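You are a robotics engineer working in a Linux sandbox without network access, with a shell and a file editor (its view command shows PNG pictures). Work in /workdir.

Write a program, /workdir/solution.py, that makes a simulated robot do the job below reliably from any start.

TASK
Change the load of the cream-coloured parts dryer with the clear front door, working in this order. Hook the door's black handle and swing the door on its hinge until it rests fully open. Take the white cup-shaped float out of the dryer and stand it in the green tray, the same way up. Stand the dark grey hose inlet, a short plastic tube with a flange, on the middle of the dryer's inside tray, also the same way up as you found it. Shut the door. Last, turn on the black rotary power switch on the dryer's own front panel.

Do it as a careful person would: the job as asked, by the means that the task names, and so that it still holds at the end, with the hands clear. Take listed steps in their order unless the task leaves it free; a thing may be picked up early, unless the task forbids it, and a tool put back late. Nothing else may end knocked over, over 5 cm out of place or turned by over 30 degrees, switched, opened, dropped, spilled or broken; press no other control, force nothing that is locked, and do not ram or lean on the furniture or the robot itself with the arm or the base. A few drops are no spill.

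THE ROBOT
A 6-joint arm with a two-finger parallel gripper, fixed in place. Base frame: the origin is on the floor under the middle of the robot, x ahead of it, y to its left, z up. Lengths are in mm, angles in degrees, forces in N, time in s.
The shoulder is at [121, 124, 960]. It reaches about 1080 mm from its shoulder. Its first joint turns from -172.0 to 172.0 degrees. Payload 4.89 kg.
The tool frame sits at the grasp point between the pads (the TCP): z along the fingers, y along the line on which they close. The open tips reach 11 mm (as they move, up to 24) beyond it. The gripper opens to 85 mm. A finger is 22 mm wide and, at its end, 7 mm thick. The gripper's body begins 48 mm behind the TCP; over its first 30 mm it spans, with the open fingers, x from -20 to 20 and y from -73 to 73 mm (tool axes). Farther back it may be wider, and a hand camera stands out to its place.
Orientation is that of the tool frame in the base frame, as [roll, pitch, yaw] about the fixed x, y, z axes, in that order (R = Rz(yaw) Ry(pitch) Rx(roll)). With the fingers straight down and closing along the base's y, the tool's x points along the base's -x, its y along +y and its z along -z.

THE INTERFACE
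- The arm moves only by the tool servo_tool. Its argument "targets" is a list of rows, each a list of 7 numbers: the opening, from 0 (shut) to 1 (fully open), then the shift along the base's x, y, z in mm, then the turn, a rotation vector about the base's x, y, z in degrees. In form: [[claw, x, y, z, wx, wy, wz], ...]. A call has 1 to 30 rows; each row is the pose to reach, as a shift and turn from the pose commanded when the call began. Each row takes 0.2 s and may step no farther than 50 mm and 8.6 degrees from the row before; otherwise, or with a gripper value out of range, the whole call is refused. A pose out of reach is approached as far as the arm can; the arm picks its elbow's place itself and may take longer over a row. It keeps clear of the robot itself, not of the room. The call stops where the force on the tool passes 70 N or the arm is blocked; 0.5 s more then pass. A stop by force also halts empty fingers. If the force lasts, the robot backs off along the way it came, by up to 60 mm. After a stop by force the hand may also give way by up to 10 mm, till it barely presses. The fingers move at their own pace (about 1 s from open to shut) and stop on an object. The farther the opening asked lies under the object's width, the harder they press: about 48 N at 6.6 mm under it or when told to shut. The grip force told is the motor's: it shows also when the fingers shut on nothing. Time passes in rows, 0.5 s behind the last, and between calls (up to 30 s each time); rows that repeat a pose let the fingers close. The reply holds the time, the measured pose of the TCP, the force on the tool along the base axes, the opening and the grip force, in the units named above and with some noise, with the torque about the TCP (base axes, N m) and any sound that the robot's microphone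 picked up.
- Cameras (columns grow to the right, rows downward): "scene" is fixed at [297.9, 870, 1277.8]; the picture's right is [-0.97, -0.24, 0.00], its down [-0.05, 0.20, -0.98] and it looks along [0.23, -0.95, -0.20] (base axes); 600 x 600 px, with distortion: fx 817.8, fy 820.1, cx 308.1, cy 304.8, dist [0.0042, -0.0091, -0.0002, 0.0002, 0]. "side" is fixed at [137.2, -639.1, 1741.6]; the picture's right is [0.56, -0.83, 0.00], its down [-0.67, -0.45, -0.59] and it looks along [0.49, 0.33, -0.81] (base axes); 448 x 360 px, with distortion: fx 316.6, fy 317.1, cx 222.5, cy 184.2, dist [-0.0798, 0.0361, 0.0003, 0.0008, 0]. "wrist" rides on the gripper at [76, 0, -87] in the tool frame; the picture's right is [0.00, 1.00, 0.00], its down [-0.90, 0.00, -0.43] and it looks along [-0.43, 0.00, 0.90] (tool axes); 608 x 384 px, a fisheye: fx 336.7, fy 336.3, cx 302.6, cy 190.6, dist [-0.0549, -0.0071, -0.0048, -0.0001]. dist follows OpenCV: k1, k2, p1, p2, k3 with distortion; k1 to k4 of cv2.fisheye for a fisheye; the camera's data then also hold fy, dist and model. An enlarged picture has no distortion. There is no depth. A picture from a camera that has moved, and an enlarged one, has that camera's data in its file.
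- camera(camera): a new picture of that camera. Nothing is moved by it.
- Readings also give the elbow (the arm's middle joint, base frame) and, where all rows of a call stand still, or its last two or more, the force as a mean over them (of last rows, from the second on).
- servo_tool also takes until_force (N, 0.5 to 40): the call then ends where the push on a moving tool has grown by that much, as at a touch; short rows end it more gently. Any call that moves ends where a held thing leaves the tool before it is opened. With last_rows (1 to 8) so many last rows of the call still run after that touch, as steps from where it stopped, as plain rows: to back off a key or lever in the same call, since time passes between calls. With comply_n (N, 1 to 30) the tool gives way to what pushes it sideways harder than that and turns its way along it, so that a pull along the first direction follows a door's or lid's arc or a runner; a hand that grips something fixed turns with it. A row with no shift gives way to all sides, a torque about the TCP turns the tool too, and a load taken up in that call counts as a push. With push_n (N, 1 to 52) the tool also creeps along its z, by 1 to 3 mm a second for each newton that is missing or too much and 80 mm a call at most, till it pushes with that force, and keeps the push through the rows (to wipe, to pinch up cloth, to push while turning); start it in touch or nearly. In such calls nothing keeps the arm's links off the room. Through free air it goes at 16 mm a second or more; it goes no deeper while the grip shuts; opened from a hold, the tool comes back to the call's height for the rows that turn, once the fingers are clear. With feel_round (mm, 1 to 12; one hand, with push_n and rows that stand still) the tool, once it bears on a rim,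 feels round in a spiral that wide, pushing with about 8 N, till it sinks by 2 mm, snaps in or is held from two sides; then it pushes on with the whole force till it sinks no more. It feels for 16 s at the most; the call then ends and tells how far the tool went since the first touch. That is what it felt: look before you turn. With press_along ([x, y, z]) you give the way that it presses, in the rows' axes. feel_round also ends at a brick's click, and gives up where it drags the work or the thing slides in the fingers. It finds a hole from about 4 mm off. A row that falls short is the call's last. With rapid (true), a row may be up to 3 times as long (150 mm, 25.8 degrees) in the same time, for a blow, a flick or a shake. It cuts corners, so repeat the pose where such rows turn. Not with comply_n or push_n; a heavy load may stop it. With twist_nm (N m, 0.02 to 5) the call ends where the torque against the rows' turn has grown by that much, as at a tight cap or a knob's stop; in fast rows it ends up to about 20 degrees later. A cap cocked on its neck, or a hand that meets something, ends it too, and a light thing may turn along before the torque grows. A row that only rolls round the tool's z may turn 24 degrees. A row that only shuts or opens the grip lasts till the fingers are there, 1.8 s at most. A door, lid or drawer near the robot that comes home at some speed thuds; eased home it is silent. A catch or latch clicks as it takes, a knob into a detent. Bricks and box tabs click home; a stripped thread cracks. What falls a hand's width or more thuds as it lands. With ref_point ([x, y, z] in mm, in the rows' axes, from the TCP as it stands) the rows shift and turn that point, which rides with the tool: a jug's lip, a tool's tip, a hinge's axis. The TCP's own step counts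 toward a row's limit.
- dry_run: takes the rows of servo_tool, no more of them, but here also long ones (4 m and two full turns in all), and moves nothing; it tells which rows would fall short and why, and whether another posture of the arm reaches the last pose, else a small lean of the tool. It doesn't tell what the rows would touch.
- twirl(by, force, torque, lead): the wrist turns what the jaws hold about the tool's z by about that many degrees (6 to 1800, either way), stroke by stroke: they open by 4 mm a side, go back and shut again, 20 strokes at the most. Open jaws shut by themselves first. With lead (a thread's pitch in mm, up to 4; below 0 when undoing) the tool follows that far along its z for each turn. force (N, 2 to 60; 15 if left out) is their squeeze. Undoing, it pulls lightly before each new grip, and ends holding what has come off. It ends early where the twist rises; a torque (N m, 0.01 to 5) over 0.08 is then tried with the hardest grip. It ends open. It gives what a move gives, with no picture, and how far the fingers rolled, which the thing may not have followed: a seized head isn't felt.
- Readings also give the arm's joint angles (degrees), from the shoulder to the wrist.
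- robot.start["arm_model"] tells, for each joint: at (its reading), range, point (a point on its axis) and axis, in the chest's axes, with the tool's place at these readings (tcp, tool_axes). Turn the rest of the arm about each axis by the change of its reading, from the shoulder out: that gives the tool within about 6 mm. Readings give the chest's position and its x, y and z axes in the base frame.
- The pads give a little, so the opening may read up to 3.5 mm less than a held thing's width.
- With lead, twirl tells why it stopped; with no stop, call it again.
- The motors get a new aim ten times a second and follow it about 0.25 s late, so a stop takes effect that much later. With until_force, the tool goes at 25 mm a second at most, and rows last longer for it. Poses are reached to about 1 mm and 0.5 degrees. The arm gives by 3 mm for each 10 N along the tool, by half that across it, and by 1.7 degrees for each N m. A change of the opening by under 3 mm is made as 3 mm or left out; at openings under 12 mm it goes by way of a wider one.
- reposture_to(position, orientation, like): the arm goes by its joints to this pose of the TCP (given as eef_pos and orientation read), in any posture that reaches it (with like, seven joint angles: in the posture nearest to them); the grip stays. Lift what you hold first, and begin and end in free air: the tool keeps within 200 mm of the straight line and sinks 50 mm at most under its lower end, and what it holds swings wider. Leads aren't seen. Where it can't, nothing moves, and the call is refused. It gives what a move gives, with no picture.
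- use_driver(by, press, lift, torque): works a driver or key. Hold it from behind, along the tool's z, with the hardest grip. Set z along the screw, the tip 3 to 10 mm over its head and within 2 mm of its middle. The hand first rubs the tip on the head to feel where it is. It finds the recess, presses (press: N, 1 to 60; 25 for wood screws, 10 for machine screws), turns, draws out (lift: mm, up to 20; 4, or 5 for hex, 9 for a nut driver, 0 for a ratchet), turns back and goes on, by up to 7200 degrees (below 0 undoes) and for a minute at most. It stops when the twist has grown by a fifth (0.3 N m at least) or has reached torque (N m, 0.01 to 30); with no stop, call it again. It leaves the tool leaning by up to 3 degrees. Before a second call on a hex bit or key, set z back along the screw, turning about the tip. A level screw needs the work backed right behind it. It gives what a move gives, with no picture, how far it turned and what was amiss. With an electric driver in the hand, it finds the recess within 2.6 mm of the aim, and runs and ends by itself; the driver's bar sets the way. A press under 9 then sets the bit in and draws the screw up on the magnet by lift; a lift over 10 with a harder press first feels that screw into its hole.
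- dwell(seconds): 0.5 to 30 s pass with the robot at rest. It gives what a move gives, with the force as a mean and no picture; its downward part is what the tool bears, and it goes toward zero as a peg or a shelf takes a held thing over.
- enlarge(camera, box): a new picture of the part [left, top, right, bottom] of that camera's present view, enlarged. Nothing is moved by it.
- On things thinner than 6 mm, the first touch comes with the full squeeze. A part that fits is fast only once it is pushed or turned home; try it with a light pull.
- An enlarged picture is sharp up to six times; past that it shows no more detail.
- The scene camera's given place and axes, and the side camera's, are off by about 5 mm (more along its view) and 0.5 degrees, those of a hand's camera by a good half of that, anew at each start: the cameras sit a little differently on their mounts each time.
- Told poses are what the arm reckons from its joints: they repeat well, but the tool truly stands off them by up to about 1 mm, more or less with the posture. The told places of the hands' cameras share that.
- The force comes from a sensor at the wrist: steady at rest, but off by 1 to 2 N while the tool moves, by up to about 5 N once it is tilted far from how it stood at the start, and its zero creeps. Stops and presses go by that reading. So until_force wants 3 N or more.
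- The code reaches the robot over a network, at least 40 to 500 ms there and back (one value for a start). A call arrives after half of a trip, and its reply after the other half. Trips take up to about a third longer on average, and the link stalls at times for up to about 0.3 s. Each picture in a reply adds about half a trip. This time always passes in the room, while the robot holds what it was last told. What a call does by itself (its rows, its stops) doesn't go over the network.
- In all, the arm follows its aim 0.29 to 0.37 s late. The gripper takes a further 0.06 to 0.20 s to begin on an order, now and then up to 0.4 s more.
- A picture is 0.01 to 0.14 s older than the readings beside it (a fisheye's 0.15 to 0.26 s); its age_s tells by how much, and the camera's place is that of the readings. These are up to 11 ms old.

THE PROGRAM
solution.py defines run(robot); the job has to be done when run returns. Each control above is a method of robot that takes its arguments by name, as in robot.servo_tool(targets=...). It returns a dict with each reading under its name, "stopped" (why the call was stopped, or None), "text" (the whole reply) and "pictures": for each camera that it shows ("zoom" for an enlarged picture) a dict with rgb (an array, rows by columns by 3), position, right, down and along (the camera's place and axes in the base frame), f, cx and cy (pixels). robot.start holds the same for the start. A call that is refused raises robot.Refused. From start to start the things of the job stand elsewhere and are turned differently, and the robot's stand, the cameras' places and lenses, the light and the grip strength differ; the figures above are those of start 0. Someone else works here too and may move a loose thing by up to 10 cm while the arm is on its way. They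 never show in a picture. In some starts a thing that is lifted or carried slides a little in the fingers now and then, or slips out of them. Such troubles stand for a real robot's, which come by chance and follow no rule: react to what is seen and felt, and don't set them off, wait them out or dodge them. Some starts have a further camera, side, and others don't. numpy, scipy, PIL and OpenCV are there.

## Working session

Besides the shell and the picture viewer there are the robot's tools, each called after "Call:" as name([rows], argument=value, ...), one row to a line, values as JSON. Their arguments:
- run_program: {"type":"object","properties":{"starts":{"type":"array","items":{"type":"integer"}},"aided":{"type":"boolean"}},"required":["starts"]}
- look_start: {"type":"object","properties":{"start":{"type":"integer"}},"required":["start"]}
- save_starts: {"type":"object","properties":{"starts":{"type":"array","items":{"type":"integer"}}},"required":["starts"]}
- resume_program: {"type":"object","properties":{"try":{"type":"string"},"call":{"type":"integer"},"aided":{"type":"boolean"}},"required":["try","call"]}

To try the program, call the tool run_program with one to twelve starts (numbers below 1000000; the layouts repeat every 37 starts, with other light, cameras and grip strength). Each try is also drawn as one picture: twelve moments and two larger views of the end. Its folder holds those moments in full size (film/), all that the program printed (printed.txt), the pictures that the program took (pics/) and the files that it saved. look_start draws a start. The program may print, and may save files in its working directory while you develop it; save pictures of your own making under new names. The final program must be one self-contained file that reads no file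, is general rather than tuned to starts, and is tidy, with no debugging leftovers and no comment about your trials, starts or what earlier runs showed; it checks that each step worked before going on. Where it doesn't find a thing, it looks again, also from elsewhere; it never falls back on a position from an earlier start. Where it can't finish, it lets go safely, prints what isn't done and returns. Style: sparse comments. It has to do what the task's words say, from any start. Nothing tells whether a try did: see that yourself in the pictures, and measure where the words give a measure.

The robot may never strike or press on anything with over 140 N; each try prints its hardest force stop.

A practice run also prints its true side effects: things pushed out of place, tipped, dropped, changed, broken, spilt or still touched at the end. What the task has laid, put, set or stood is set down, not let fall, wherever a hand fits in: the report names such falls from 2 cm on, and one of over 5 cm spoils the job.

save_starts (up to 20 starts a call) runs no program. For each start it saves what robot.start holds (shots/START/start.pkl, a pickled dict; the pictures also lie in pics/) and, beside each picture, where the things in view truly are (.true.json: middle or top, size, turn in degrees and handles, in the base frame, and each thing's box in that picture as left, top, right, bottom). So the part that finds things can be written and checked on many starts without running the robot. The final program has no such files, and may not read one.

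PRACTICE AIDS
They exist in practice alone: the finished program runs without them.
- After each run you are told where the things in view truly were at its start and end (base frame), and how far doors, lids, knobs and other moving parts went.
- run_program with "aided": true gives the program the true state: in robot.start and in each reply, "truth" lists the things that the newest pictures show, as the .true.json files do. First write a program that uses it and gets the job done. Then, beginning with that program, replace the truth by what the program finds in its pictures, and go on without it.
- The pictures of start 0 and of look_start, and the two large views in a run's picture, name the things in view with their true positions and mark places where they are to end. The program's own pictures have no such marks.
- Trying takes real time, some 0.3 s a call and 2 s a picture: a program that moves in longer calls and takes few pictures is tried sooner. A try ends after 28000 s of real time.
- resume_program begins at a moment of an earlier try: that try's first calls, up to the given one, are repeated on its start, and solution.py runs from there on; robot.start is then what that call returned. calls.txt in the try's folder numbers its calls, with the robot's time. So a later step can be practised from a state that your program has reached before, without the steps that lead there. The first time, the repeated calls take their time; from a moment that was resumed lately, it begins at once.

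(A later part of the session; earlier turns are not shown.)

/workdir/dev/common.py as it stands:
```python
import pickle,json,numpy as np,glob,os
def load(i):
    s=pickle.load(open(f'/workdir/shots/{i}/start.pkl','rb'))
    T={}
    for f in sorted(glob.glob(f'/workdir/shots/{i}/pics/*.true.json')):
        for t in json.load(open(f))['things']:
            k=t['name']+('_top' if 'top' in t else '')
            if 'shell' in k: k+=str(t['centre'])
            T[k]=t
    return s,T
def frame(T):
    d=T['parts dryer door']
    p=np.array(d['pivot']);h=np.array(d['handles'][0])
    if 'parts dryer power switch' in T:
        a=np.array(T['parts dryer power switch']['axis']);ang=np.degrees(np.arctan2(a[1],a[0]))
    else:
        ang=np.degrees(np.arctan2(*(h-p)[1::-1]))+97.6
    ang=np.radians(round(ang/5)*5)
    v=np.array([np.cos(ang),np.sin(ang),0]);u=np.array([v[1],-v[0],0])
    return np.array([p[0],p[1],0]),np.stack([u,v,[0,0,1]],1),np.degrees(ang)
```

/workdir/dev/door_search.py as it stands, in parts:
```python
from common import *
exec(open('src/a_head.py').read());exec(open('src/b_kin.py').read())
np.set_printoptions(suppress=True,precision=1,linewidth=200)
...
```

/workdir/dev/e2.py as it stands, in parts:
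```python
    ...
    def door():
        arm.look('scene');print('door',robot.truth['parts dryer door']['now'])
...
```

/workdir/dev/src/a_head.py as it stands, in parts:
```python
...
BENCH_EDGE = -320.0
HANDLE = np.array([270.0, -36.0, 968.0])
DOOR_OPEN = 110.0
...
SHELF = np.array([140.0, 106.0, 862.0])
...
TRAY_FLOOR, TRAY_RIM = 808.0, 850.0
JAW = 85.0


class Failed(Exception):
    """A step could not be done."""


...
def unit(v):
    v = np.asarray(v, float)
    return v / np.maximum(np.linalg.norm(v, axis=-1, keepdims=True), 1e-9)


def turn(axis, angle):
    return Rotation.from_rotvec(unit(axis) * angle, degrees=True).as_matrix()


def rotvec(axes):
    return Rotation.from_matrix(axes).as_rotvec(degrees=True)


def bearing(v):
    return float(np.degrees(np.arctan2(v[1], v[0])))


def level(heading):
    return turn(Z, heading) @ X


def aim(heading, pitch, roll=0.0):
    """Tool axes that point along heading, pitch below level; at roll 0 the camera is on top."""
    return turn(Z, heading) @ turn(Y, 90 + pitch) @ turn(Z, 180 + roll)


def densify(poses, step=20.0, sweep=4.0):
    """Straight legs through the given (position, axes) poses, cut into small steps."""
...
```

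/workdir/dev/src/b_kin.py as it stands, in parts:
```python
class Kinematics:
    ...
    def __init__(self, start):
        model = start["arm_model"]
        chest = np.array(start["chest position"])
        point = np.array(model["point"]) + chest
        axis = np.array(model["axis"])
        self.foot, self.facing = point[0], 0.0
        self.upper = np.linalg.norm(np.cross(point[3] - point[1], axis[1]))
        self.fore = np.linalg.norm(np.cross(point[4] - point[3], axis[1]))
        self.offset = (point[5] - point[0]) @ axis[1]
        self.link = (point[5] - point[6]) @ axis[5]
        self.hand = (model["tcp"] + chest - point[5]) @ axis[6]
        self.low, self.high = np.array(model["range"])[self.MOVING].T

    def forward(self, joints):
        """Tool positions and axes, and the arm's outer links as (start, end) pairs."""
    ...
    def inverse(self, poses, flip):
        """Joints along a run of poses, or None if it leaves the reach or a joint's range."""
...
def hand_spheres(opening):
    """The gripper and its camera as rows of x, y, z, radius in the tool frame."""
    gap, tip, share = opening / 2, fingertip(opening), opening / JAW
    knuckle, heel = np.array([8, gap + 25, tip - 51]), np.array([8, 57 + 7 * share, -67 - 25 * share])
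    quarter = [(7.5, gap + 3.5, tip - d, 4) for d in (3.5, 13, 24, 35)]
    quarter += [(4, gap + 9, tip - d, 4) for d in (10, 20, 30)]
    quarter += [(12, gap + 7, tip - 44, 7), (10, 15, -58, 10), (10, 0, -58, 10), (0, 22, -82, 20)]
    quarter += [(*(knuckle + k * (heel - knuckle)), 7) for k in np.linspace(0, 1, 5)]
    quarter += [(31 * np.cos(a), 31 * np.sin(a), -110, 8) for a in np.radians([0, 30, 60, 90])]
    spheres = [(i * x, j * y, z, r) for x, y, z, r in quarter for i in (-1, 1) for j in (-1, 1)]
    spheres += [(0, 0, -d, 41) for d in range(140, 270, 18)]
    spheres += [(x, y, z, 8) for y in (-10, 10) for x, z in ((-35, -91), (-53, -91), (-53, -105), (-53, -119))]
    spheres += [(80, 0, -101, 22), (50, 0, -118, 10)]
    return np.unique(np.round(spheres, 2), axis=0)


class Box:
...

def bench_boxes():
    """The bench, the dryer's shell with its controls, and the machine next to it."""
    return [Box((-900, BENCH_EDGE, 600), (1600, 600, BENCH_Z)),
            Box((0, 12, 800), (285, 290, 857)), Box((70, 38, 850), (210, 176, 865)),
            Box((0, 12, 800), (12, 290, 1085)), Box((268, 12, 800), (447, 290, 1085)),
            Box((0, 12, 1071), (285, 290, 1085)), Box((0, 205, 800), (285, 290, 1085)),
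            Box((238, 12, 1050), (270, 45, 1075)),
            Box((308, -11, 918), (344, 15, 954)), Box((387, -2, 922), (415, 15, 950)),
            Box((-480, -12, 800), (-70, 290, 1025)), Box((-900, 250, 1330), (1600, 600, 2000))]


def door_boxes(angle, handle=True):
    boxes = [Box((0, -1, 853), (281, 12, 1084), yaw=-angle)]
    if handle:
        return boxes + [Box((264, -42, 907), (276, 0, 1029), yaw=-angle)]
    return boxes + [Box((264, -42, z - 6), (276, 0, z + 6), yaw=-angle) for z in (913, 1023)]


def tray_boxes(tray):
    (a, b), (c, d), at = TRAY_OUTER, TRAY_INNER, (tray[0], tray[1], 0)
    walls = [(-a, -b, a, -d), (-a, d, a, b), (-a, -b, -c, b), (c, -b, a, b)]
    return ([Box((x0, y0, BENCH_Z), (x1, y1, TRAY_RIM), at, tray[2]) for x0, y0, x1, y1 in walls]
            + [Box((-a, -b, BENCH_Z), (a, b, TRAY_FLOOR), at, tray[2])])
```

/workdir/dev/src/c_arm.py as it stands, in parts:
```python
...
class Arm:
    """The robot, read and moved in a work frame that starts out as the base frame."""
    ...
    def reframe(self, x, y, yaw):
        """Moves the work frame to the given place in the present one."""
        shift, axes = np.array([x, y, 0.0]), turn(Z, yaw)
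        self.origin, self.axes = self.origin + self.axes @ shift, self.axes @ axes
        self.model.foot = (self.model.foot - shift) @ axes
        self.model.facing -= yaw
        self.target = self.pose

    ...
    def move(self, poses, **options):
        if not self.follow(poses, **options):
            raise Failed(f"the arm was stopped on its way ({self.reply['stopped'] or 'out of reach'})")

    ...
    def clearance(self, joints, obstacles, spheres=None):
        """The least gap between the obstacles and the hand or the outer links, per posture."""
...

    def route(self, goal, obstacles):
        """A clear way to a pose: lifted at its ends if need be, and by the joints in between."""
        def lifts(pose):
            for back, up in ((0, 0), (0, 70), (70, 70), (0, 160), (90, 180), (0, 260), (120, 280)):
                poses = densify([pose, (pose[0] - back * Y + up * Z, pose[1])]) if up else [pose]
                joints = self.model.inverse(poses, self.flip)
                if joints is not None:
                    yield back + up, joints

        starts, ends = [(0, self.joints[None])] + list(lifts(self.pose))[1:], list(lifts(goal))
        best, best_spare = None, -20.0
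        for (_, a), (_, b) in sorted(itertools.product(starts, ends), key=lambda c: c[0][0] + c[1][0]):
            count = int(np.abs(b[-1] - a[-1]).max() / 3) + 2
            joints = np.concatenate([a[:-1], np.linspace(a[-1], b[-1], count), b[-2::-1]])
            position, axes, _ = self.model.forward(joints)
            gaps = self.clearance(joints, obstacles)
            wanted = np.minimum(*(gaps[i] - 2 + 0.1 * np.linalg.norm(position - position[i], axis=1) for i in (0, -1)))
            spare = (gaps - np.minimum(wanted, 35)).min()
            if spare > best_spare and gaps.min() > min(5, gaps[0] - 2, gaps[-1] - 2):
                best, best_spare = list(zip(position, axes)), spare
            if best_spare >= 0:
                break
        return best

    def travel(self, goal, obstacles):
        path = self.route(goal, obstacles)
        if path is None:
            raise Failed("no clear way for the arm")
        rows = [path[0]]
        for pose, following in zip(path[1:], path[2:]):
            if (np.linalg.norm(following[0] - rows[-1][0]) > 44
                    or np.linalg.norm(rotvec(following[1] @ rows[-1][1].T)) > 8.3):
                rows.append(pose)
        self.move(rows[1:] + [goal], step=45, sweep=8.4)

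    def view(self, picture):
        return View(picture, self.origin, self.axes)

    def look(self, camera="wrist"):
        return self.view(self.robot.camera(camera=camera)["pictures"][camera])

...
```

View /workdir/dev/v.jpg

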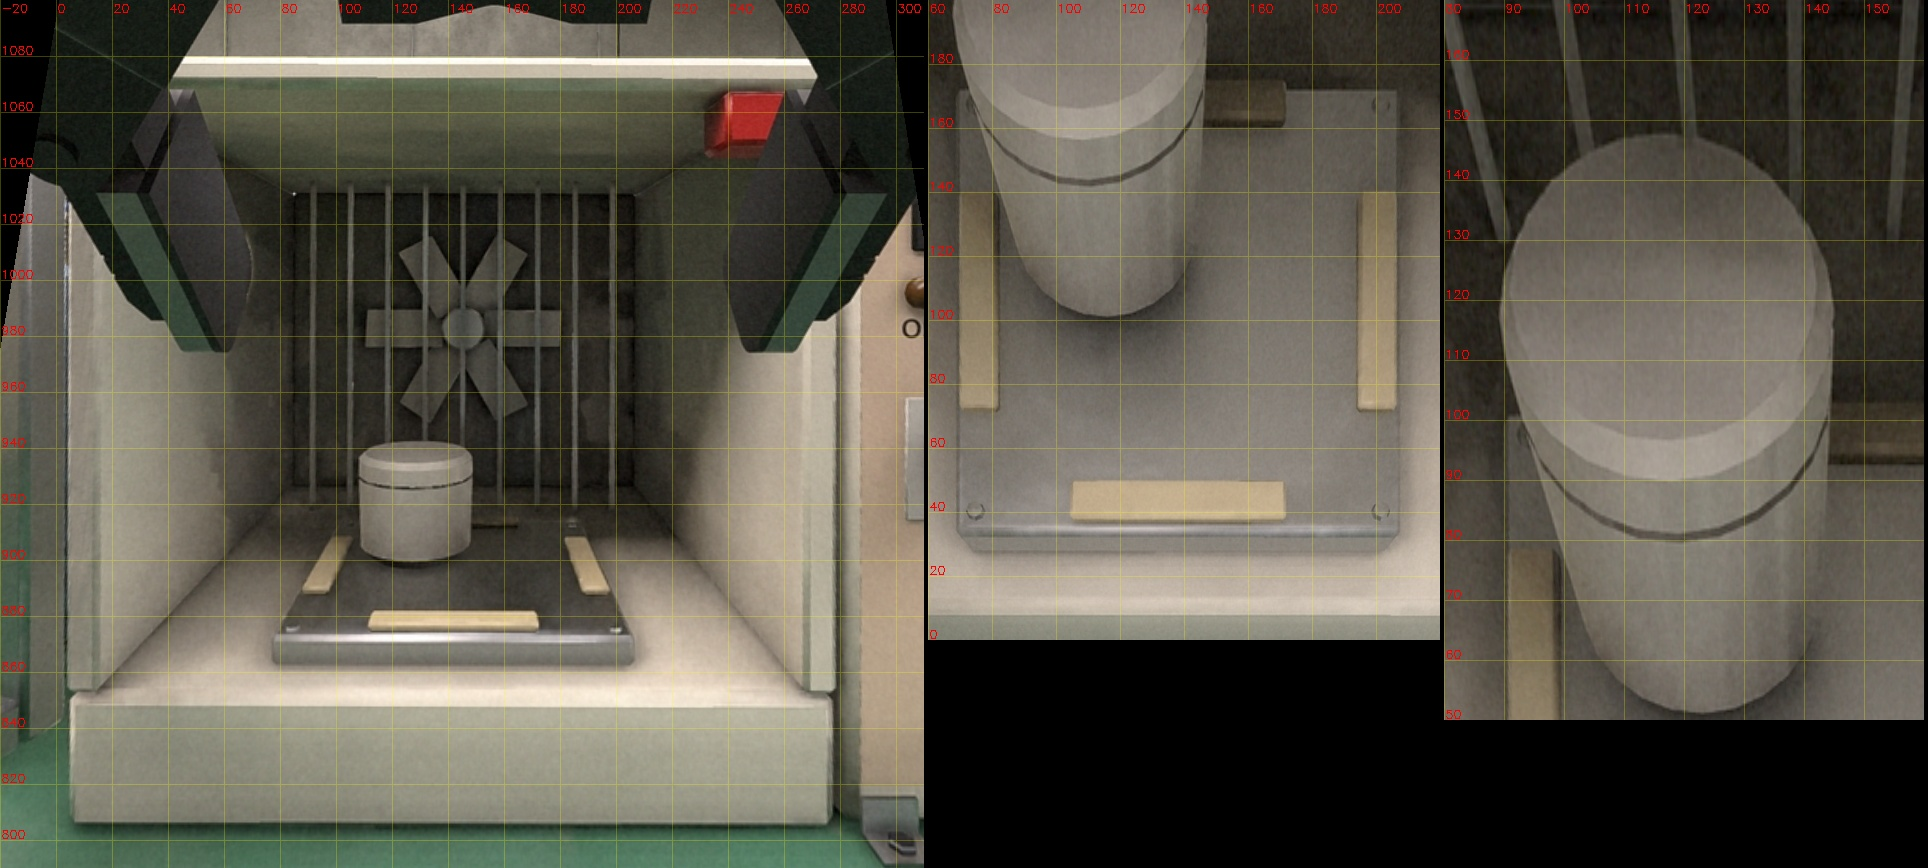

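```bash
cd /workdir/dev; python3 - <<'E'
import re
def sub(f,a,b):
    s=open(f).read();assert a in s,(f,a);open(f,'w').write(s.replace(a,b))
sub('src/a_head.py','JAW = 85.0\n','''JAW = 85.0
CARRY_Z = 876.0
PORCH_Y = -80.0
''')
sub('src/a_head.py','class Failed(Exception):','''@dataclass(frozen=True)
class Part:
    name: str
    radius: float
    foot_radius: float
    height: float
    grip_height: float
    opening: float


FLOAT = Part("float", 28.5, 28.0, 52.0, 36.0, 85.0)
INLET = Part("hose inlet", 20.0, 35.0, 42.0, 31.0, 64.0)


class Failed(Exception):''')
sub('src/b_kin.py','''[self.MOVING].T
''','''[self.MOVING].T
        self.high[2] = min(self.high[2], 155.0)  # folded further, the wrist meets the robot's base
''')
sub('src/b_kin.py','''            Box((0, 12, 800), (285, 290, 857)), Box((70, 38, 850), (210, 176, 865)),
            Box((0, 12, 800), (12, 290, 1085)), Box((268, 12, 800), (447, 290, 1085)),
            Box((0, 12, 1071), (285, 290, 1085)), Box((0, 205, 800), (285, 290, 1085)),
            Box((238, 12, 1050), (270, 45, 1075)),''','''            Box((0, 14, 800), (285, 290, 850)), Box((72, 38, 840), (208, 174, 864)),
            Box((0, 14, 800), (13, 290, 1085)), Box((267, 14, 800), (447, 290, 1085)),
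            Box((0, 14, 1071), (285, 290, 1085)), Box((0, 245, 800), (285, 290, 1085)),
            Box((234, 14, 1044), (270, 45, 1075)),''')
sub('src/b_kin.py','def bench_boxes():','''class Clutter:
    """Room left for the low things that may lie anywhere on the bench but around one spot."""

    def __init__(self, spot, radius, top=829.0):
        self.spot, self.radius = spot[:2], radius
        self.layer = Box((-900, BENCH_EDGE + 20, 700), (1600, 600, top))

    def distance(self, points):
        return np.maximum(self.layer.distance(points),
                          self.radius - np.linalg.norm(points[..., :2] - self.spot, axis=-1))


def bench_boxes():''')
sub('src/c_arm.py','def route(self, goal, obstacles):','def route(self, goal, obstacles, flip, spheres=None):')
sub('src/c_arm.py','def lifts(pose):','def lifts(pose, flip):')
sub('src/c_arm.py','self.model.inverse(poses, self.flip)','self.model.inverse(poses, flip)')
sub('src/c_arm.py','''        starts, ends = [(0, self.joints[None])] + list(lifts(self.pose))[1:], list(lifts(goal))
''','''        starts = [(0, self.joints[None])] + [lift for lift in lifts(self.pose, self.flip) if lift[0]]
        ends = list(lifts(goal, flip))
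''')
sub('src/c_arm.py','gaps = self.clearance(joints, obstacles)','gaps = self.clearance(joints, obstacles, spheres)')
sub('src/c_arm.py','best, best_spare = list(zip(position, axes)), spare','best, best_spare = joints, spare')
s=open('src/c_arm.py').read()
i=s.index('    def travel(');j=s.index('    def view(')
s=s[:i]+'''    def follow_joints(self, joints, end=None):
        path = list(zip(*self.model.forward(joints)[:2]))
        rows = [self.pose]
        for pose, following in zip(path, path[1:]):
            if (np.linalg.norm(following[0] - rows[-1][0]) > 40
                    or np.linalg.norm(rotvec(following[1] @ rows[-1][1].T)) > 8.2):
                rows.append(pose)
        self.move(rows[1:] + [end or path[-1]], step=45, sweep=8.4)

    def travel(self, goal, obstacles, flip=1, spheres=None):
        joints = self.route(goal, obstacles, flip, spheres)
        if joints is None:
            raise Failed("there is no clear way for the arm")
        if flip != self.flip:  # only a move by the joints takes the wrist through its straight posture
            before, joints = joints[joints[:, 4] * flip < -14], joints[joints[:, 4] * flip > 14]
            self.follow_joints(before)
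            position, axes, _ = self.model.forward(joints[0])
            self.reply = self.robot.reposture_to(
                position=(self.origin + self.axes @ position[0]).tolist(),
                orientation=Rotation.from_matrix(self.axes @ axes[0]).as_euler("xyz", degrees=True).tolist(),
                like=np.insert(joints[0], 2, 0.0).tolist())
            if np.abs(self.joints - joints[0]).max() > 10:
                raise Failed("the wrist did not turn over")
        self.follow_joints(joints[1:], goal)

    def rate(self, poses, obstacles, spheres, flip=1):
        """The least gap along straight legs through the poses, and the joints; -inf if out of reach."""
        joints = self.model.inverse(densify(poses), flip)
        if joints is None:
            return -np.inf, None
        return self.clearance(joints, obstacles, spheres).min(), joints

'''+s[j:]
open('src/c_arm.py','w').write(s)
E
cat > src/g_plan.py <<'E'
# ---------------------------------------------------------------- planning

@dataclass(frozen=True)
class Hook:
    """How the fingers straddle the handle's bar, one behind it, at each angle of the door."""

    pitch: float
    slant: float
    last_pitch: float
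    last_slant: float

    def pose(self, angle, back=0.0):
        knots = (5, 35, 80, DOOR_OPEN - 5)
        pitch = np.interp(angle, knots, (40, self.pitch, self.pitch, self.last_pitch))
        heading = 90 - angle + np.interp(angle, knots, (55, self.slant, self.slant, self.last_slant))
        axes = aim(heading, pitch, 180)
        bar = turn(Z, -angle) @ HANDLE - 1.5 * max(pitch - 48, 0) * Z
        return bar - 6 * axes[:, 2] - back * level(heading), axes

    def swing(self, start, end):
        return [self.pose(a) for a in np.linspace(start, end, int(abs(end - start) / 3) + 2)[1:]]


def plan_hook(arm):
    def worth(hook):
        angles = np.linspace(0, DOOR_OPEN, 12)
        joints = arm.model.inverse([hook.pose(0, 60), *map(hook.pose, angles), hook.pose(DOOR_OPEN + 3, 60)], 1)
        if joints is None:
            return -np.inf
        gap = min(arm.clearance(q, fixed + door_boxes(a, handle=False), spheres)[0] for q, a in zip(joints[1:], angles))
        return min(gap, 9) - 0.5 * max(joints[:, 2].max() - 146, 0) - 0.1 * max(35 - joints[:, 2].min(), 0)

    fixed, spheres = bench_boxes(), hand_spheres(20)
    hooks = [Hook(*h) for h in itertools.product((44, 50, 56, 60), (55, 45), (45, 54, 60), (60, 45))]
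    scores = [worth(h) for h in hooks]
    if max(scores) == -np.inf:
        raise Failed("the arm cannot follow the door")
    return hooks[int(np.argmax(scores))]


def in_dryer(point):
    return 0 < point[0] < 280 and point[1] > 5 and point[2] > 840


def part_spheres(part, foot, up):
    """Spheres along the rims of a part, given its foot's middle and its axis."""
    side = unit(np.cross(up, Y))
    ring = np.array([turn(up, a) @ side for a in range(0, 360, 30)])
    points = np.r_[foot + 5 * up + (part.foot_radius - 4) * ring, foot + (part.height - 5) * up + (part.radius - 4) * ring]
    return np.c_[points, np.full(len(points), 5.0)]


def way_in(tcp, axes):
    """The way of the open hand to a grip. The last pose but one is where it takes its last look."""
    ahead = unit(axes[:, 2] * (1, 1, 0))
    if in_dryer(tcp):
        depth = max((tcp[1] + 40) / max(ahead[1], 0.5), 80)
        return [(tcp - depth * ahead + 25 * Z, axes), (tcp - 70 * ahead + 25 * Z, axes), (tcp, axes)]
    return [(tcp - 60 * axes[:, 2] + 35 * Z, axes), (tcp, axes)]


def way_out(tcp, axes, foot_z):
    """The way of a held part from its place to the height and the lane in which it is carried."""
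    ahead = unit(axes[:, 2] * (1, 1, 0))
    lifted = tcp + (CARRY_Z - foot_z) * Z
    poses = [(tcp, axes), (lifted, axes)]
    if tcp[1] > PORCH_Y:
        back = ahead / max(ahead[1], 0.5) if in_dryer(tcp) else Y
        poses.append((lifted - (tcp[1] - PORCH_Y) * back, axes))
    return poses


def comfort(joints):
    """A small penalty for postures near the ends of the elbow's and the last joint's ranges."""
    return -(0.4 * max(np.abs(joints[:, 5]).max() - 170, 0) + 0.2 * max(joints[:, 2].max() - 145, 0)
             + 0.1 * max(35 - joints[:, 2].min(), 0) + 0.01 * np.abs(joints[:, 4] - 90).max())


def plan_places(arm, part, spot, axes, foot, obstacles):
    """Ways to stand a part on a spot, best first, as (worth, joints, poses from the lane to the place).

    axes are tool axes that hold the part upright, and foot is its foot's middle in the tool frame.
    """
    found, spheres = [], hand_spheres(2 * part.radius + 14)
    inside = in_dryer(spot)
    for heading in range(55, 126, 5) if inside else range(0, 360, 10):
        turned = turn(Z, heading - bearing(axes[:, 2])) @ axes
        for shift in (0,) if inside else (0, -12, 12, -24, 24):
            tcp = spot + shift * level(heading) - turned @ foot
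            poses = way_out(tcp, turned, spot[2])[::-1]
            gap, joints = arm.rate(poses + way_in(tcp, turned)[-2::-1], obstacles, spheres)
            if gap > 2:
                found.append((min(gap, 14) + 0.05 * min(gap, 40) - 0.15 * abs(shift) + comfort(joints), joints, poses))
            if gap > 12 or joints is None:
                break
    return sorted(found, key=lambda f: -f[0])


def plan_carry(arm, leaving, places, obstacles, spheres):
    """The best of the places that can be reached with the part upright, as (worth, poses)."""
    joints = arm.model.inverse(leaving[-1:], 1)
    for worth, arrival, poses in places if joints is not None else []:
        if abs(arrival[0, 5] - joints[0, 5]) < 150:
            gap, between = arm.rate([leaving[-1], poses[0]], obstacles, spheres)
            if gap > 6:
                return worth + comfort(between), poses
    return -np.inf, None


def plan_grip(arm, part, foot, spot, obstacles, tried=()):
    """Tool axes for taking an upright part such that it can then be stood on the spot."""
    tcp, spheres = foot + part.grip_height * Z, hand_spheres(part.opening)
    best, best_worth = None, -np.inf
    for pitch in (42, 38, 46, 34, 30) if in_dryer(foot) or in_dryer(spot) else (60, 45, 75):
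        grips = []
        for heading in range(55, 126, 5) if in_dryer(foot) else range(0, 360, 10):
            axes = aim(heading, pitch)
            if all(np.linalg.norm(rotvec(axes @ other.T)) > 25 for other in tried):
                leaving = way_out(tcp, axes, foot[2])
                gap, joints = arm.rate(way_in(tcp, axes) + leaving[1:], obstacles + [Clutter(foot, 85)], spheres)
                if gap > 2:
                    grips.append((min(gap, 16) + 0.05 * min(gap, 40) + comfort(joints), axes, leaving))
        if not grips:
            continue
        held = -part.grip_height * aim(0, pitch)[2]
        places = plan_places(arm, part, spot, aim(0, pitch), held, obstacles + [Clutter(spot, 110)])
        for worth, axes, leaving in sorted(grips, key=lambda g: -g[0])[:8]:
            further, _ = plan_carry(arm, leaving, places, obstacles, spheres)
            total = min(worth, further) + 0.2 * (worth + further)
            if total > best_worth:
                best, best_worth = axes, total
        if best_worth > 17:
            break
    return best


E
cat > plan_test.py <<'E'
from common import *
from rect import *
import time
class Fake:
    def __init__(s,st): s.start=st
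for i in range(37):
    s,T=load(i);o,F,ang=frame(T);arm=Arm(Fake(s));arm.reframe(o[0],o[1],ang-90);L=lambda p:(np.array(p)-o)@F
    t0=time.time();h=plan_hook(arm);q=arm.model.inverse([h.pose(a) for a in range(0,111,5)],1)
    g=min(arm.clearance(j,bench_boxes()+door_boxes(a,False),hand_spheres(20))[0] for j,a in zip(q,range(0,111,5)))
    out=f'{i} {arm.model.foot[:2].round()} hook {h.pitch} {h.slant} {h.last_pitch} {h.last_slant} el {q[:,2].max():.0f} g {g:.0f} {time.time()-t0:.1f}s'
    tr=T['washing bench good tray_top'];tray=(*L(tr['top'])[:2],tr['yaw']-ang+90);ob=bench_boxes()+door_boxes(110)+tray_boxes(tray)
    for part,foot,spot in((FLOAT,L(T['unwelded float']['centre'])-26*Z,L(tr['top'])),(INLET,L(T['hose inlet']['centre'])-21*Z,SHELF)):
        t0=time.time();ax=plan_grip(arm,part,foot,spot,ob)
        if ax is None: out+=' | NONE';continue
        dt=time.time()-t0;tcp=foot+part.grip_height*Z;lv=way_out(tcp,ax,foot[2])
        g1,q1=arm.rate(way_in(tcp,ax)+lv[1:],ob,hand_spheres(part.opening))
        pl=plan_places(arm,part,spot,ax,-part.grip_height*ax[2],ob+[Clutter(spot,110)]);w,ps=plan_carry(arm,lv,pl,ob,hand_spheres(part.opening))
        g2,q2=arm.rate(ps,ob,hand_spheres(2*part.radius+14))
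        out+=f' | p{np.degrees(np.arcsin(-ax[2,2])):.0f} h{bearing(ax[:,2]):.0f} g{g1:.0f} j6 {q1[-1,5]:.0f} -> h{bearing(ps[-1][1][:,2]):.0f} g{g2:.0f} off{np.linalg.norm((ps[-1][0]-spot)[:2]):.0f} el{q2[:,2].max():.0f} {dt:.1f}s'
    print(out)
E
python3 plan_test.py
```

```text
0 [ 398. -771.] hook 44 55 45 60 el 129 g 10 0.3s | p34 h85 g5 j6 -168 -> h40 g2 off24 el116 1.1s | p38 h110 g13 j6 133 -> h115 g8 off0 el115 0.6s
1 [ 397. -721.] hook 44 55 45 60 el 135 g 10 0.4s | p34 h80 g11 j6 -163 -> h20 g10 off0 el121 1.5s | p38 h-60 g13 j6 -51 -> h85 g9 off0 el112 0.6s
2 [ 398. -721.] hook 44 55 45 60 el 135 g 10 0.4s | p34 h115 g10 j6 164 -> h150 g10 off0 el130 2.1s | p38 h80 g13 j6 170 -> h115 g8 off0 el123 0.7s
3 [ 397. -672.] hook 44 55 45 60 el 142 g 10 0.4s | p34 h85 g10 j6 -166 -> h70 g11 off0 el149 1.4s | p38 h-140 g13 j6 12 -> h115 g8 off0 el131 0.7s
4 [ 440. -704.] hook 44 55 45 60 el 134 g 10 0.3s | p34 h85 g7 j6 -164 -> h-0 g2 off12 el118 1.5s | p38 h70 g13 j6 161 -> h115 g8 off0 el124 0.8s
5 [ 448. -671.] hook 44 55 45 60 el 138 g 10 0.3s | p34 h90 g7 j6 -165 -> h0 g10 off0 el122 1.1s | p38 h-160 g13 j6 20 -> h115 g8 off0 el129 0.7s
6 [ 398. -772.] hook 44 55 45 60 el 129 g 10 0.3s | p38 h85 g12 j6 -167 -> h40 g13 off0 el128 1.0s | p38 h10 g11 j6 -137 -> h85 g9 off0 el105 0.6s
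7 [ 133. -672.] hook 56 45 45 60 el 148 g 9 0.3s | p30 h100 g6 j6 157 -> h80 g6 off0 el115 0.9s | p30 h90 g14 j6 98 -> h95 g11 off0 el136 0.8s
8 [ 490. -704.] hook 44 55 54 60 el 130 g 11 0.2s | p30 h85 g8 j6 -163 -> h30 g6 off0 el123 1.3s | p30 h30 g14 j6 -166 -> h90 g11 off0 el110 0.9s
9 [ 247. -672.] hook 56 55 45 60 el 145 g 9 0.4s | p30 h100 g9 j6 165 -> h170 g5 off0 el76 1.2s | p38 h80 g13 j6 136 -> h100 g9 off0 el134 0.7s
10 [ 348. -672.] hook 44 55 45 60 el 146 g 10 0.4s | p30 h110 g6 j6 165 -> h100 g7 off0 el144 1.2s | p34 h130 g13 j6 62 -> h110 g10 off0 el133 0.9s
11 [ 397. -672.] hook 44 55 45 60 el 142 g 10 0.4s | p30 h115 g6 j6 163 -> h90 g6 off0 el143 1.4s | p38 h-160 g13 j6 14 -> h115 g8 off0 el131 0.7s
12 [ 440. -754.] hook 44 55 45 60 el 128 g 10 0.3s | p34 h115 g10 j6 167 -> h90 g10 off0 el140 2.3s | p30 h50 g14 j6 168 -> h110 g11 off0 el116 1.0s
13 [ 348. -721.] hook 44 55 45 60 el 139 g 10 0.4s | p34 h110 g3 j6 164 -> h90 g8 off0 el141 1.3s | p38 h100 g10 j6 138 -> h110 g9 off0 el124 0.7s
14 [ 440. -704.] hook 44 55 45 60 el 134 g 10 0.4s | p34 h85 g3 j6 -164 -> h30 g2 off24 el132 1.4s | p38 h-160 g13 j6 15 -> h115 g8 off0 el124 0.8s
15 [ 348. -721.] hook 44 55 45 60 el 139 g 10 0.4s | p34 h80 g12 j6 -166 -> h-0 g11 off0 el104 2.1s | p30 h140 g14 j6 50 -> h110 g11 off0 el126 0.9s
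16 [ 347. -771.] hook 44 55 45 60 el 132 g 10 0.4s | p30 h110 g6 j6 165 -> h-170 g6 off0 el92 1.3s | p38 h-140 g13 j6 13 -> h110 g9 off0 el116 0.8s
17 [ 448. -722.] hook 44 55 45 60 el 131 g 10 0.3s | p30 h85 g7 j6 -163 -> h20 g6 off0 el118 1.3s | p38 h100 g13 j6 122 -> h115 g8 off0 el121 0.9s
18 [ 397. -721.] hook 44 55 45 60 el 135 g 10 0.4s | p34 h80 g3 j6 -161 -> h-30 g3 off24 el96 1.2s | p38 h90 g8 j6 156 -> h115 g8 off0 el123 0.8s
19 [ 398. -772.] hook 44 55 45 60 el 129 g 10 0.4s | p30 h115 g6 j6 164 -> h170 g6 off0 el91 1.1s | p30 h30 g11 j6 -150 -> h80 g11 off0 el102 1.0s
20 [ 398. -771.] hook 44 55 45 60 el 129 g 10 0.4s | p34 h85 g6 j6 -166 -> h30 g11 off0 el111 1.3s | p38 h-140 g13 j6 16 -> h115 g8 off0 el115 0.8s
21 [ 390. -754.] hook 44 55 45 60 el 132 g 10 0.4s | p30 h110 g6 j6 168 -> h110 g5 off0 el143 1.3s | p30 h90 g14 j6 130 -> h110 g11 off0 el119 1.0s
22 [ 440. -704.] hook 44 55 45 60 el 134 g 10 0.4s | p30 h85 g6 j6 -166 -> h80 g4 off0 el128 1.2s | p30 h30 g14 j6 -154 -> h85 g11 off0 el111 0.9s
23 [ 448. -722.] hook 44 55 45 60 el 132 g 10 0.3s | p38 h90 g11 j6 -166 -> h0 g13 off0 el122 2.6s | p38 h100 g10 j6 127 -> h115 g8 off0 el121 0.7s
24 [ 490. -754.] hook 44 55 60 60 el 124 g 7 0.1s | p38 h90 g11 j6 -167 -> h-20 g13 off0 el87 2.4s | p38 h40 g13 j6 -170 -> h90 g9 off0 el102 1.1s
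25 [ 397. -721.] hook 44 55 45 60 el 135 g 10 0.4s | p38 h85 g12 j6 -164 -> h-0 g13 off0 el112 1.1s | p30 h70 g14 j6 148 -> h110 g11 off0 el124 1.1s
26 [ 448. -722.] hook 44 55 45 60 el 132 g 10 0.3s | p34 h90 g13 j6 -167 -> h20 g10 off0 el115 2.3s | p34 h90 g13 j6 120 -> h110 g10 off0 el120 1.0s
27 [ 347. -771.] hook 44 55 45 60 el 132 g 10 0.4s | p30 h115 g6 j6 161 -> h-160 g5 off0 el57 1.1s | p30 h60 g14 j6 167 -> h110 g11 off0 el117 1.0s
28 [ 490. -654.] hook 44 55 54 60 el 136 g 11 0.3s | p30 h90 g7 j6 -165 -> h10 g6 off0 el128 1.3s | p46 h-100 g12 j6 -23 -> h80 g6 off0 el107 0.9s
29 [ 440. -704.] hook 44 55 45 60 el 134 g 10 0.4s | p38 h90 g11 j6 -166 -> h-10 g12 off0 el100 2.9s | p30 h30 g12 j6 -151 -> h85 g11 off0 el111 0.9s
30 [ 397. -672.] hook 44 55 45 60 el 142 g 10 0.4s | p30 h80 g6 j6 -162 -> h0 g6 off0 el102 1.3s | p30 h30 g14 j6 -139 -> h80 g11 off0 el117 0.8s
31 [ -68. -672.] hook 56 45 45 45 el 149 g 9 0.3s | p34 h80 g14 j6 163 -> h150 g11 off0 el55 1.8s | p30 h50 g14 j6 158 -> h80 g11 off0 el132 0.8s
32 [  90. -654.] hook 56 45 45 60 el 151 g 9 0.3s | p30 h90 g6 j6 164 -> h80 g6 off0 el108 1.0s | p30 h60 g14 j6 145 -> h90 g11 off0 el139 0.9s
33 [ 347. -772.] hook 44 55 45 60 el 132 g 10 0.4s | p34 h105 g6 j6 170 -> h80 g10 off0 el138 1.7s | p30 h70 g14 j6 154 -> h110 g11 off0 el117 0.9s
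34 [ 348. -672.] hook 44 55 45 60 el 146 g 10 0.4s | p42 h80 g7 j6 -162 -> h-0 g7 off0 el121 2.5s | p38 h-150 g13 j6 15 -> h110 g9 off0 el132 0.7s
35 [ 348. -672.] hook 44 55 45 60 el 146 g 10 0.4s | p30 h75 g6 j6 -159 -> h-10 g6 off0 el121 1.2s | p30 h140 g14 j6 33 -> h110 g11 off0 el134 1.0s
36 [ 397. -672.] hook 44 55 45 60 el 142 g 10 0.4s | p30 h80 g6 j6 -162 -> h0 g6 off0 el104 1.2s | p38 h90 g11 j6 160 -> h115 g8 off0 el131 0.7s
```

```bash
cd /workdir/dev; cat > ed.py <<'E'
def sub(f,a,b,n=1):
    f='/workdir/dev/src/'+f if '/' not in f else f
    s=open(f).read();assert a in s,(f,a);assert n==0 or s.count(a)==n,(f,a,s.count(a));open(f,'w').write(s.replace(a,b))
def between(f,a,b,new):
    f='/workdir/dev/src/'+f if '/' not in f else f
    s=open(f).read();i=s.index(a);j=s.index(b,i+1) if b else len(s);open(f,'w').write(s[:i]+new+s[j:])
E
python3 - <<'E'
from ed import *
sub('g_plan.py','[(tcp - depth * ahead + 25 * Z, axes), (tcp - 70 * ahead + 25 * Z, axes), (tcp, axes)]','[(tcp - depth * ahead + 6 * Z, axes), (tcp - 70 * ahead + 6 * Z, axes), (tcp, axes)]')
sub('b_kin.py','spheres += [(80, 0, -101, 22), (50, 0, -118, 10)]','spheres += [(x, y, z, 7) for y in (-9, 9) for x, z in ((70, -95), (84, -89), (90, -105), (76, -113), (52, -118))]')
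sub('a_head.py','CARRY_Z = 876.0','CARRY_Z = 875.0')
E
python3 plan_test.py | cut -d'|' -f2,3 | cat -n | sed 's/^ *//'
```

```text
1	 p38 h105 g13 j6 172 -> h100 g12 off0 el131 2.1s | p42 h110 g12 j6 132 -> h110 g9 off0 el113 0.7s
2	 p42 h85 g16 j6 -167 -> h30 g15 off0 el124 0.5s | p42 h70 g12 j6 154 -> h110 g9 off0 el121 0.7s
3	 p42 h85 g16 j6 -163 -> h-20 g15 off0 el87 0.6s | p42 h80 g12 j6 169 -> h110 g9 off0 el121 0.8s
4	 p42 h85 g16 j6 -164 -> h60 g14 off0 el145 0.5s | p42 h-150 g12 j6 19 -> h110 g9 off0 el129 0.8s
5	 p42 h85 g14 j6 -162 -> h30 g10 off24 el128 3.5s | p42 h60 g12 j6 170 -> h110 g9 off0 el121 0.9s
6	 p42 h90 g15 j6 -163 -> h0 g15 off0 el124 0.5s | p42 h-150 g12 j6 16 -> h115 g8 off0 el127 0.8s
7	 p42 h85 g16 j6 -167 -> h40 g16 off0 el128 0.5s | p42 h70 g12 j6 166 -> h110 g9 off0 el113 0.7s
8	 p38 h95 g11 j6 162 -> h80 g13 off0 el113 1.5s | p30 h90 g14 j6 98 -> h95 g11 off0 el136 1.0s
9	 p38 h90 g17 j6 -166 -> h30 g13 off0 el123 1.1s | p30 h30 g14 j6 -166 -> h90 g11 off0 el110 1.0s
10	 p38 h70 g16 j6 -159 -> h0 g13 off0 el124 1.1s | p42 h70 g12 j6 146 -> h100 g9 off0 el133 0.8s
11	 p34 h110 g19 j6 163 -> h100 g11 off0 el143 1.8s | p38 h140 g13 j6 55 -> h110 g9 off0 el132 0.9s
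12	 p38 h110 g13 j6 167 -> h90 g13 off0 el142 1.3s | p42 h-170 g12 j6 21 -> h110 g9 off0 el129 0.8s
13	 p42 h115 g16 j6 165 -> h80 g15 off0 el139 0.6s | p42 h20 g12 j6 -166 -> h85 g9 off0 el103 1.1s
14	 p38 h105 g12 j6 169 -> h90 g10 off0 el140 1.9s | p42 h-150 g12 j6 16 -> h110 g9 off0 el123 0.8s
15	 p38 h85 g17 j6 -163 -> h30 g9 off24 el132 2.6s | p42 h-170 g12 j6 22 -> h110 g9 off0 el121 0.9s
16	 p42 h80 g16 j6 -164 -> h-0 g16 off0 el105 0.6s | p30 h140 g14 j6 50 -> h110 g11 off0 el126 1.0s
17	 p34 h80 g18 j6 -164 -> h-0 g10 off0 el99 2.0s | p42 h-140 g12 j6 15 -> h110 g9 off0 el115 0.8s
18	 p38 h90 g17 j6 -166 -> h20 g12 off0 el118 1.2s | p42 h-170 g12 j6 21 -> h110 g9 off0 el118 1.0s
19	 p38 h85 g10 j6 -166 -> h-30 g8 off24 el98 1.8s | p42 h100 g12 j6 143 -> h110 g9 off0 el121 0.8s
20	 p38 h85 g12 j6 -165 -> h-10 g12 off0 el85 1.5s | p30 h30 g11 j6 -150 -> h80 g11 off0 el102 1.0s
21	 p42 h85 g13 j6 -164 -> h30 g16 off0 el111 0.5s | p42 h-140 g12 j6 17 -> h110 g9 off0 el113 0.8s
22	 p34 h110 g7 j6 167 -> h110 g10 off0 el143 1.8s | p30 h90 g14 j6 130 -> h110 g11 off0 el119 1.0s
23	 p38 h85 g10 j6 -163 -> h80 g10 off0 el128 1.6s | p30 h30 g14 j6 -154 -> h85 g11 off0 el111 0.8s
24	 p42 h120 g16 j6 160 -> h180 g16 off0 el98 0.5s | p42 h-170 g12 j6 23 -> h110 g9 off0 el118 0.7s
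25	 p42 h90 g16 j6 -166 -> h-20 g16 off0 el89 0.5s | p38 h40 g13 j6 -170 -> h90 g9 off0 el102 1.0s
26	 p42 h115 g16 j6 162 -> h180 g16 off0 el83 0.5s | p30 h70 g14 j6 148 -> h110 g11 off0 el124 1.0s
27	 p42 h115 g16 j6 166 -> h-160 g15 off0 el90 0.5s | p38 h30 g13 j6 -171 -> h85 g9 off0 el108 1.0s
28	 p34 h110 g19 j6 165 -> h-160 g10 off0 el60 1.4s | p30 h60 g14 j6 167 -> h110 g11 off0 el117 0.9s
29	 p38 h85 g15 j6 -156 -> h10 g12 off0 el128 1.0s | p46 h-100 g12 j6 -23 -> h80 g7 off0 el107 0.8s
30	 p42 h90 g16 j6 -166 -> h-20 g15 off0 el96 0.5s | p30 h30 g12 j6 -151 -> h85 g11 off0 el111 0.9s
31	 p38 h85 g16 j6 -165 -> h-0 g12 off0 el104 1.0s | p30 h30 g14 j6 -139 -> h80 g11 off0 el117 0.8s
32	 p42 h80 g16 j6 161 -> h150 g16 off0 el61 0.4s | p30 h50 g14 j6 158 -> h80 g11 off0 el132 0.8s
33	 p38 h90 g14 j6 161 -> h80 g12 off0 el107 0.5s | p30 h60 g14 j6 145 -> h90 g11 off0 el139 0.9s
34	 p42 h105 g13 j6 168 -> h80 g15 off0 el137 0.5s | p30 h70 g14 j6 154 -> h110 g11 off0 el117 0.9s
35	 p46 h85 g15 j6 -168 -> h70 g16 off0 el149 1.5s | p42 h-140 g12 j6 11 -> h110 g9 off0 el131 0.7s
36	 p38 h85 g13 j6 -169 -> h-10 g12 off0 el122 1.7s | p30 h140 g14 j6 33 -> h110 g11 off0 el134 1.0s
37	 p38 h85 g12 j6 -166 -> h-0 g12 off0 el106 1.6s | p42 h100 g12 j6 147 -> h110 g9 off0 el129 0.7s
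```

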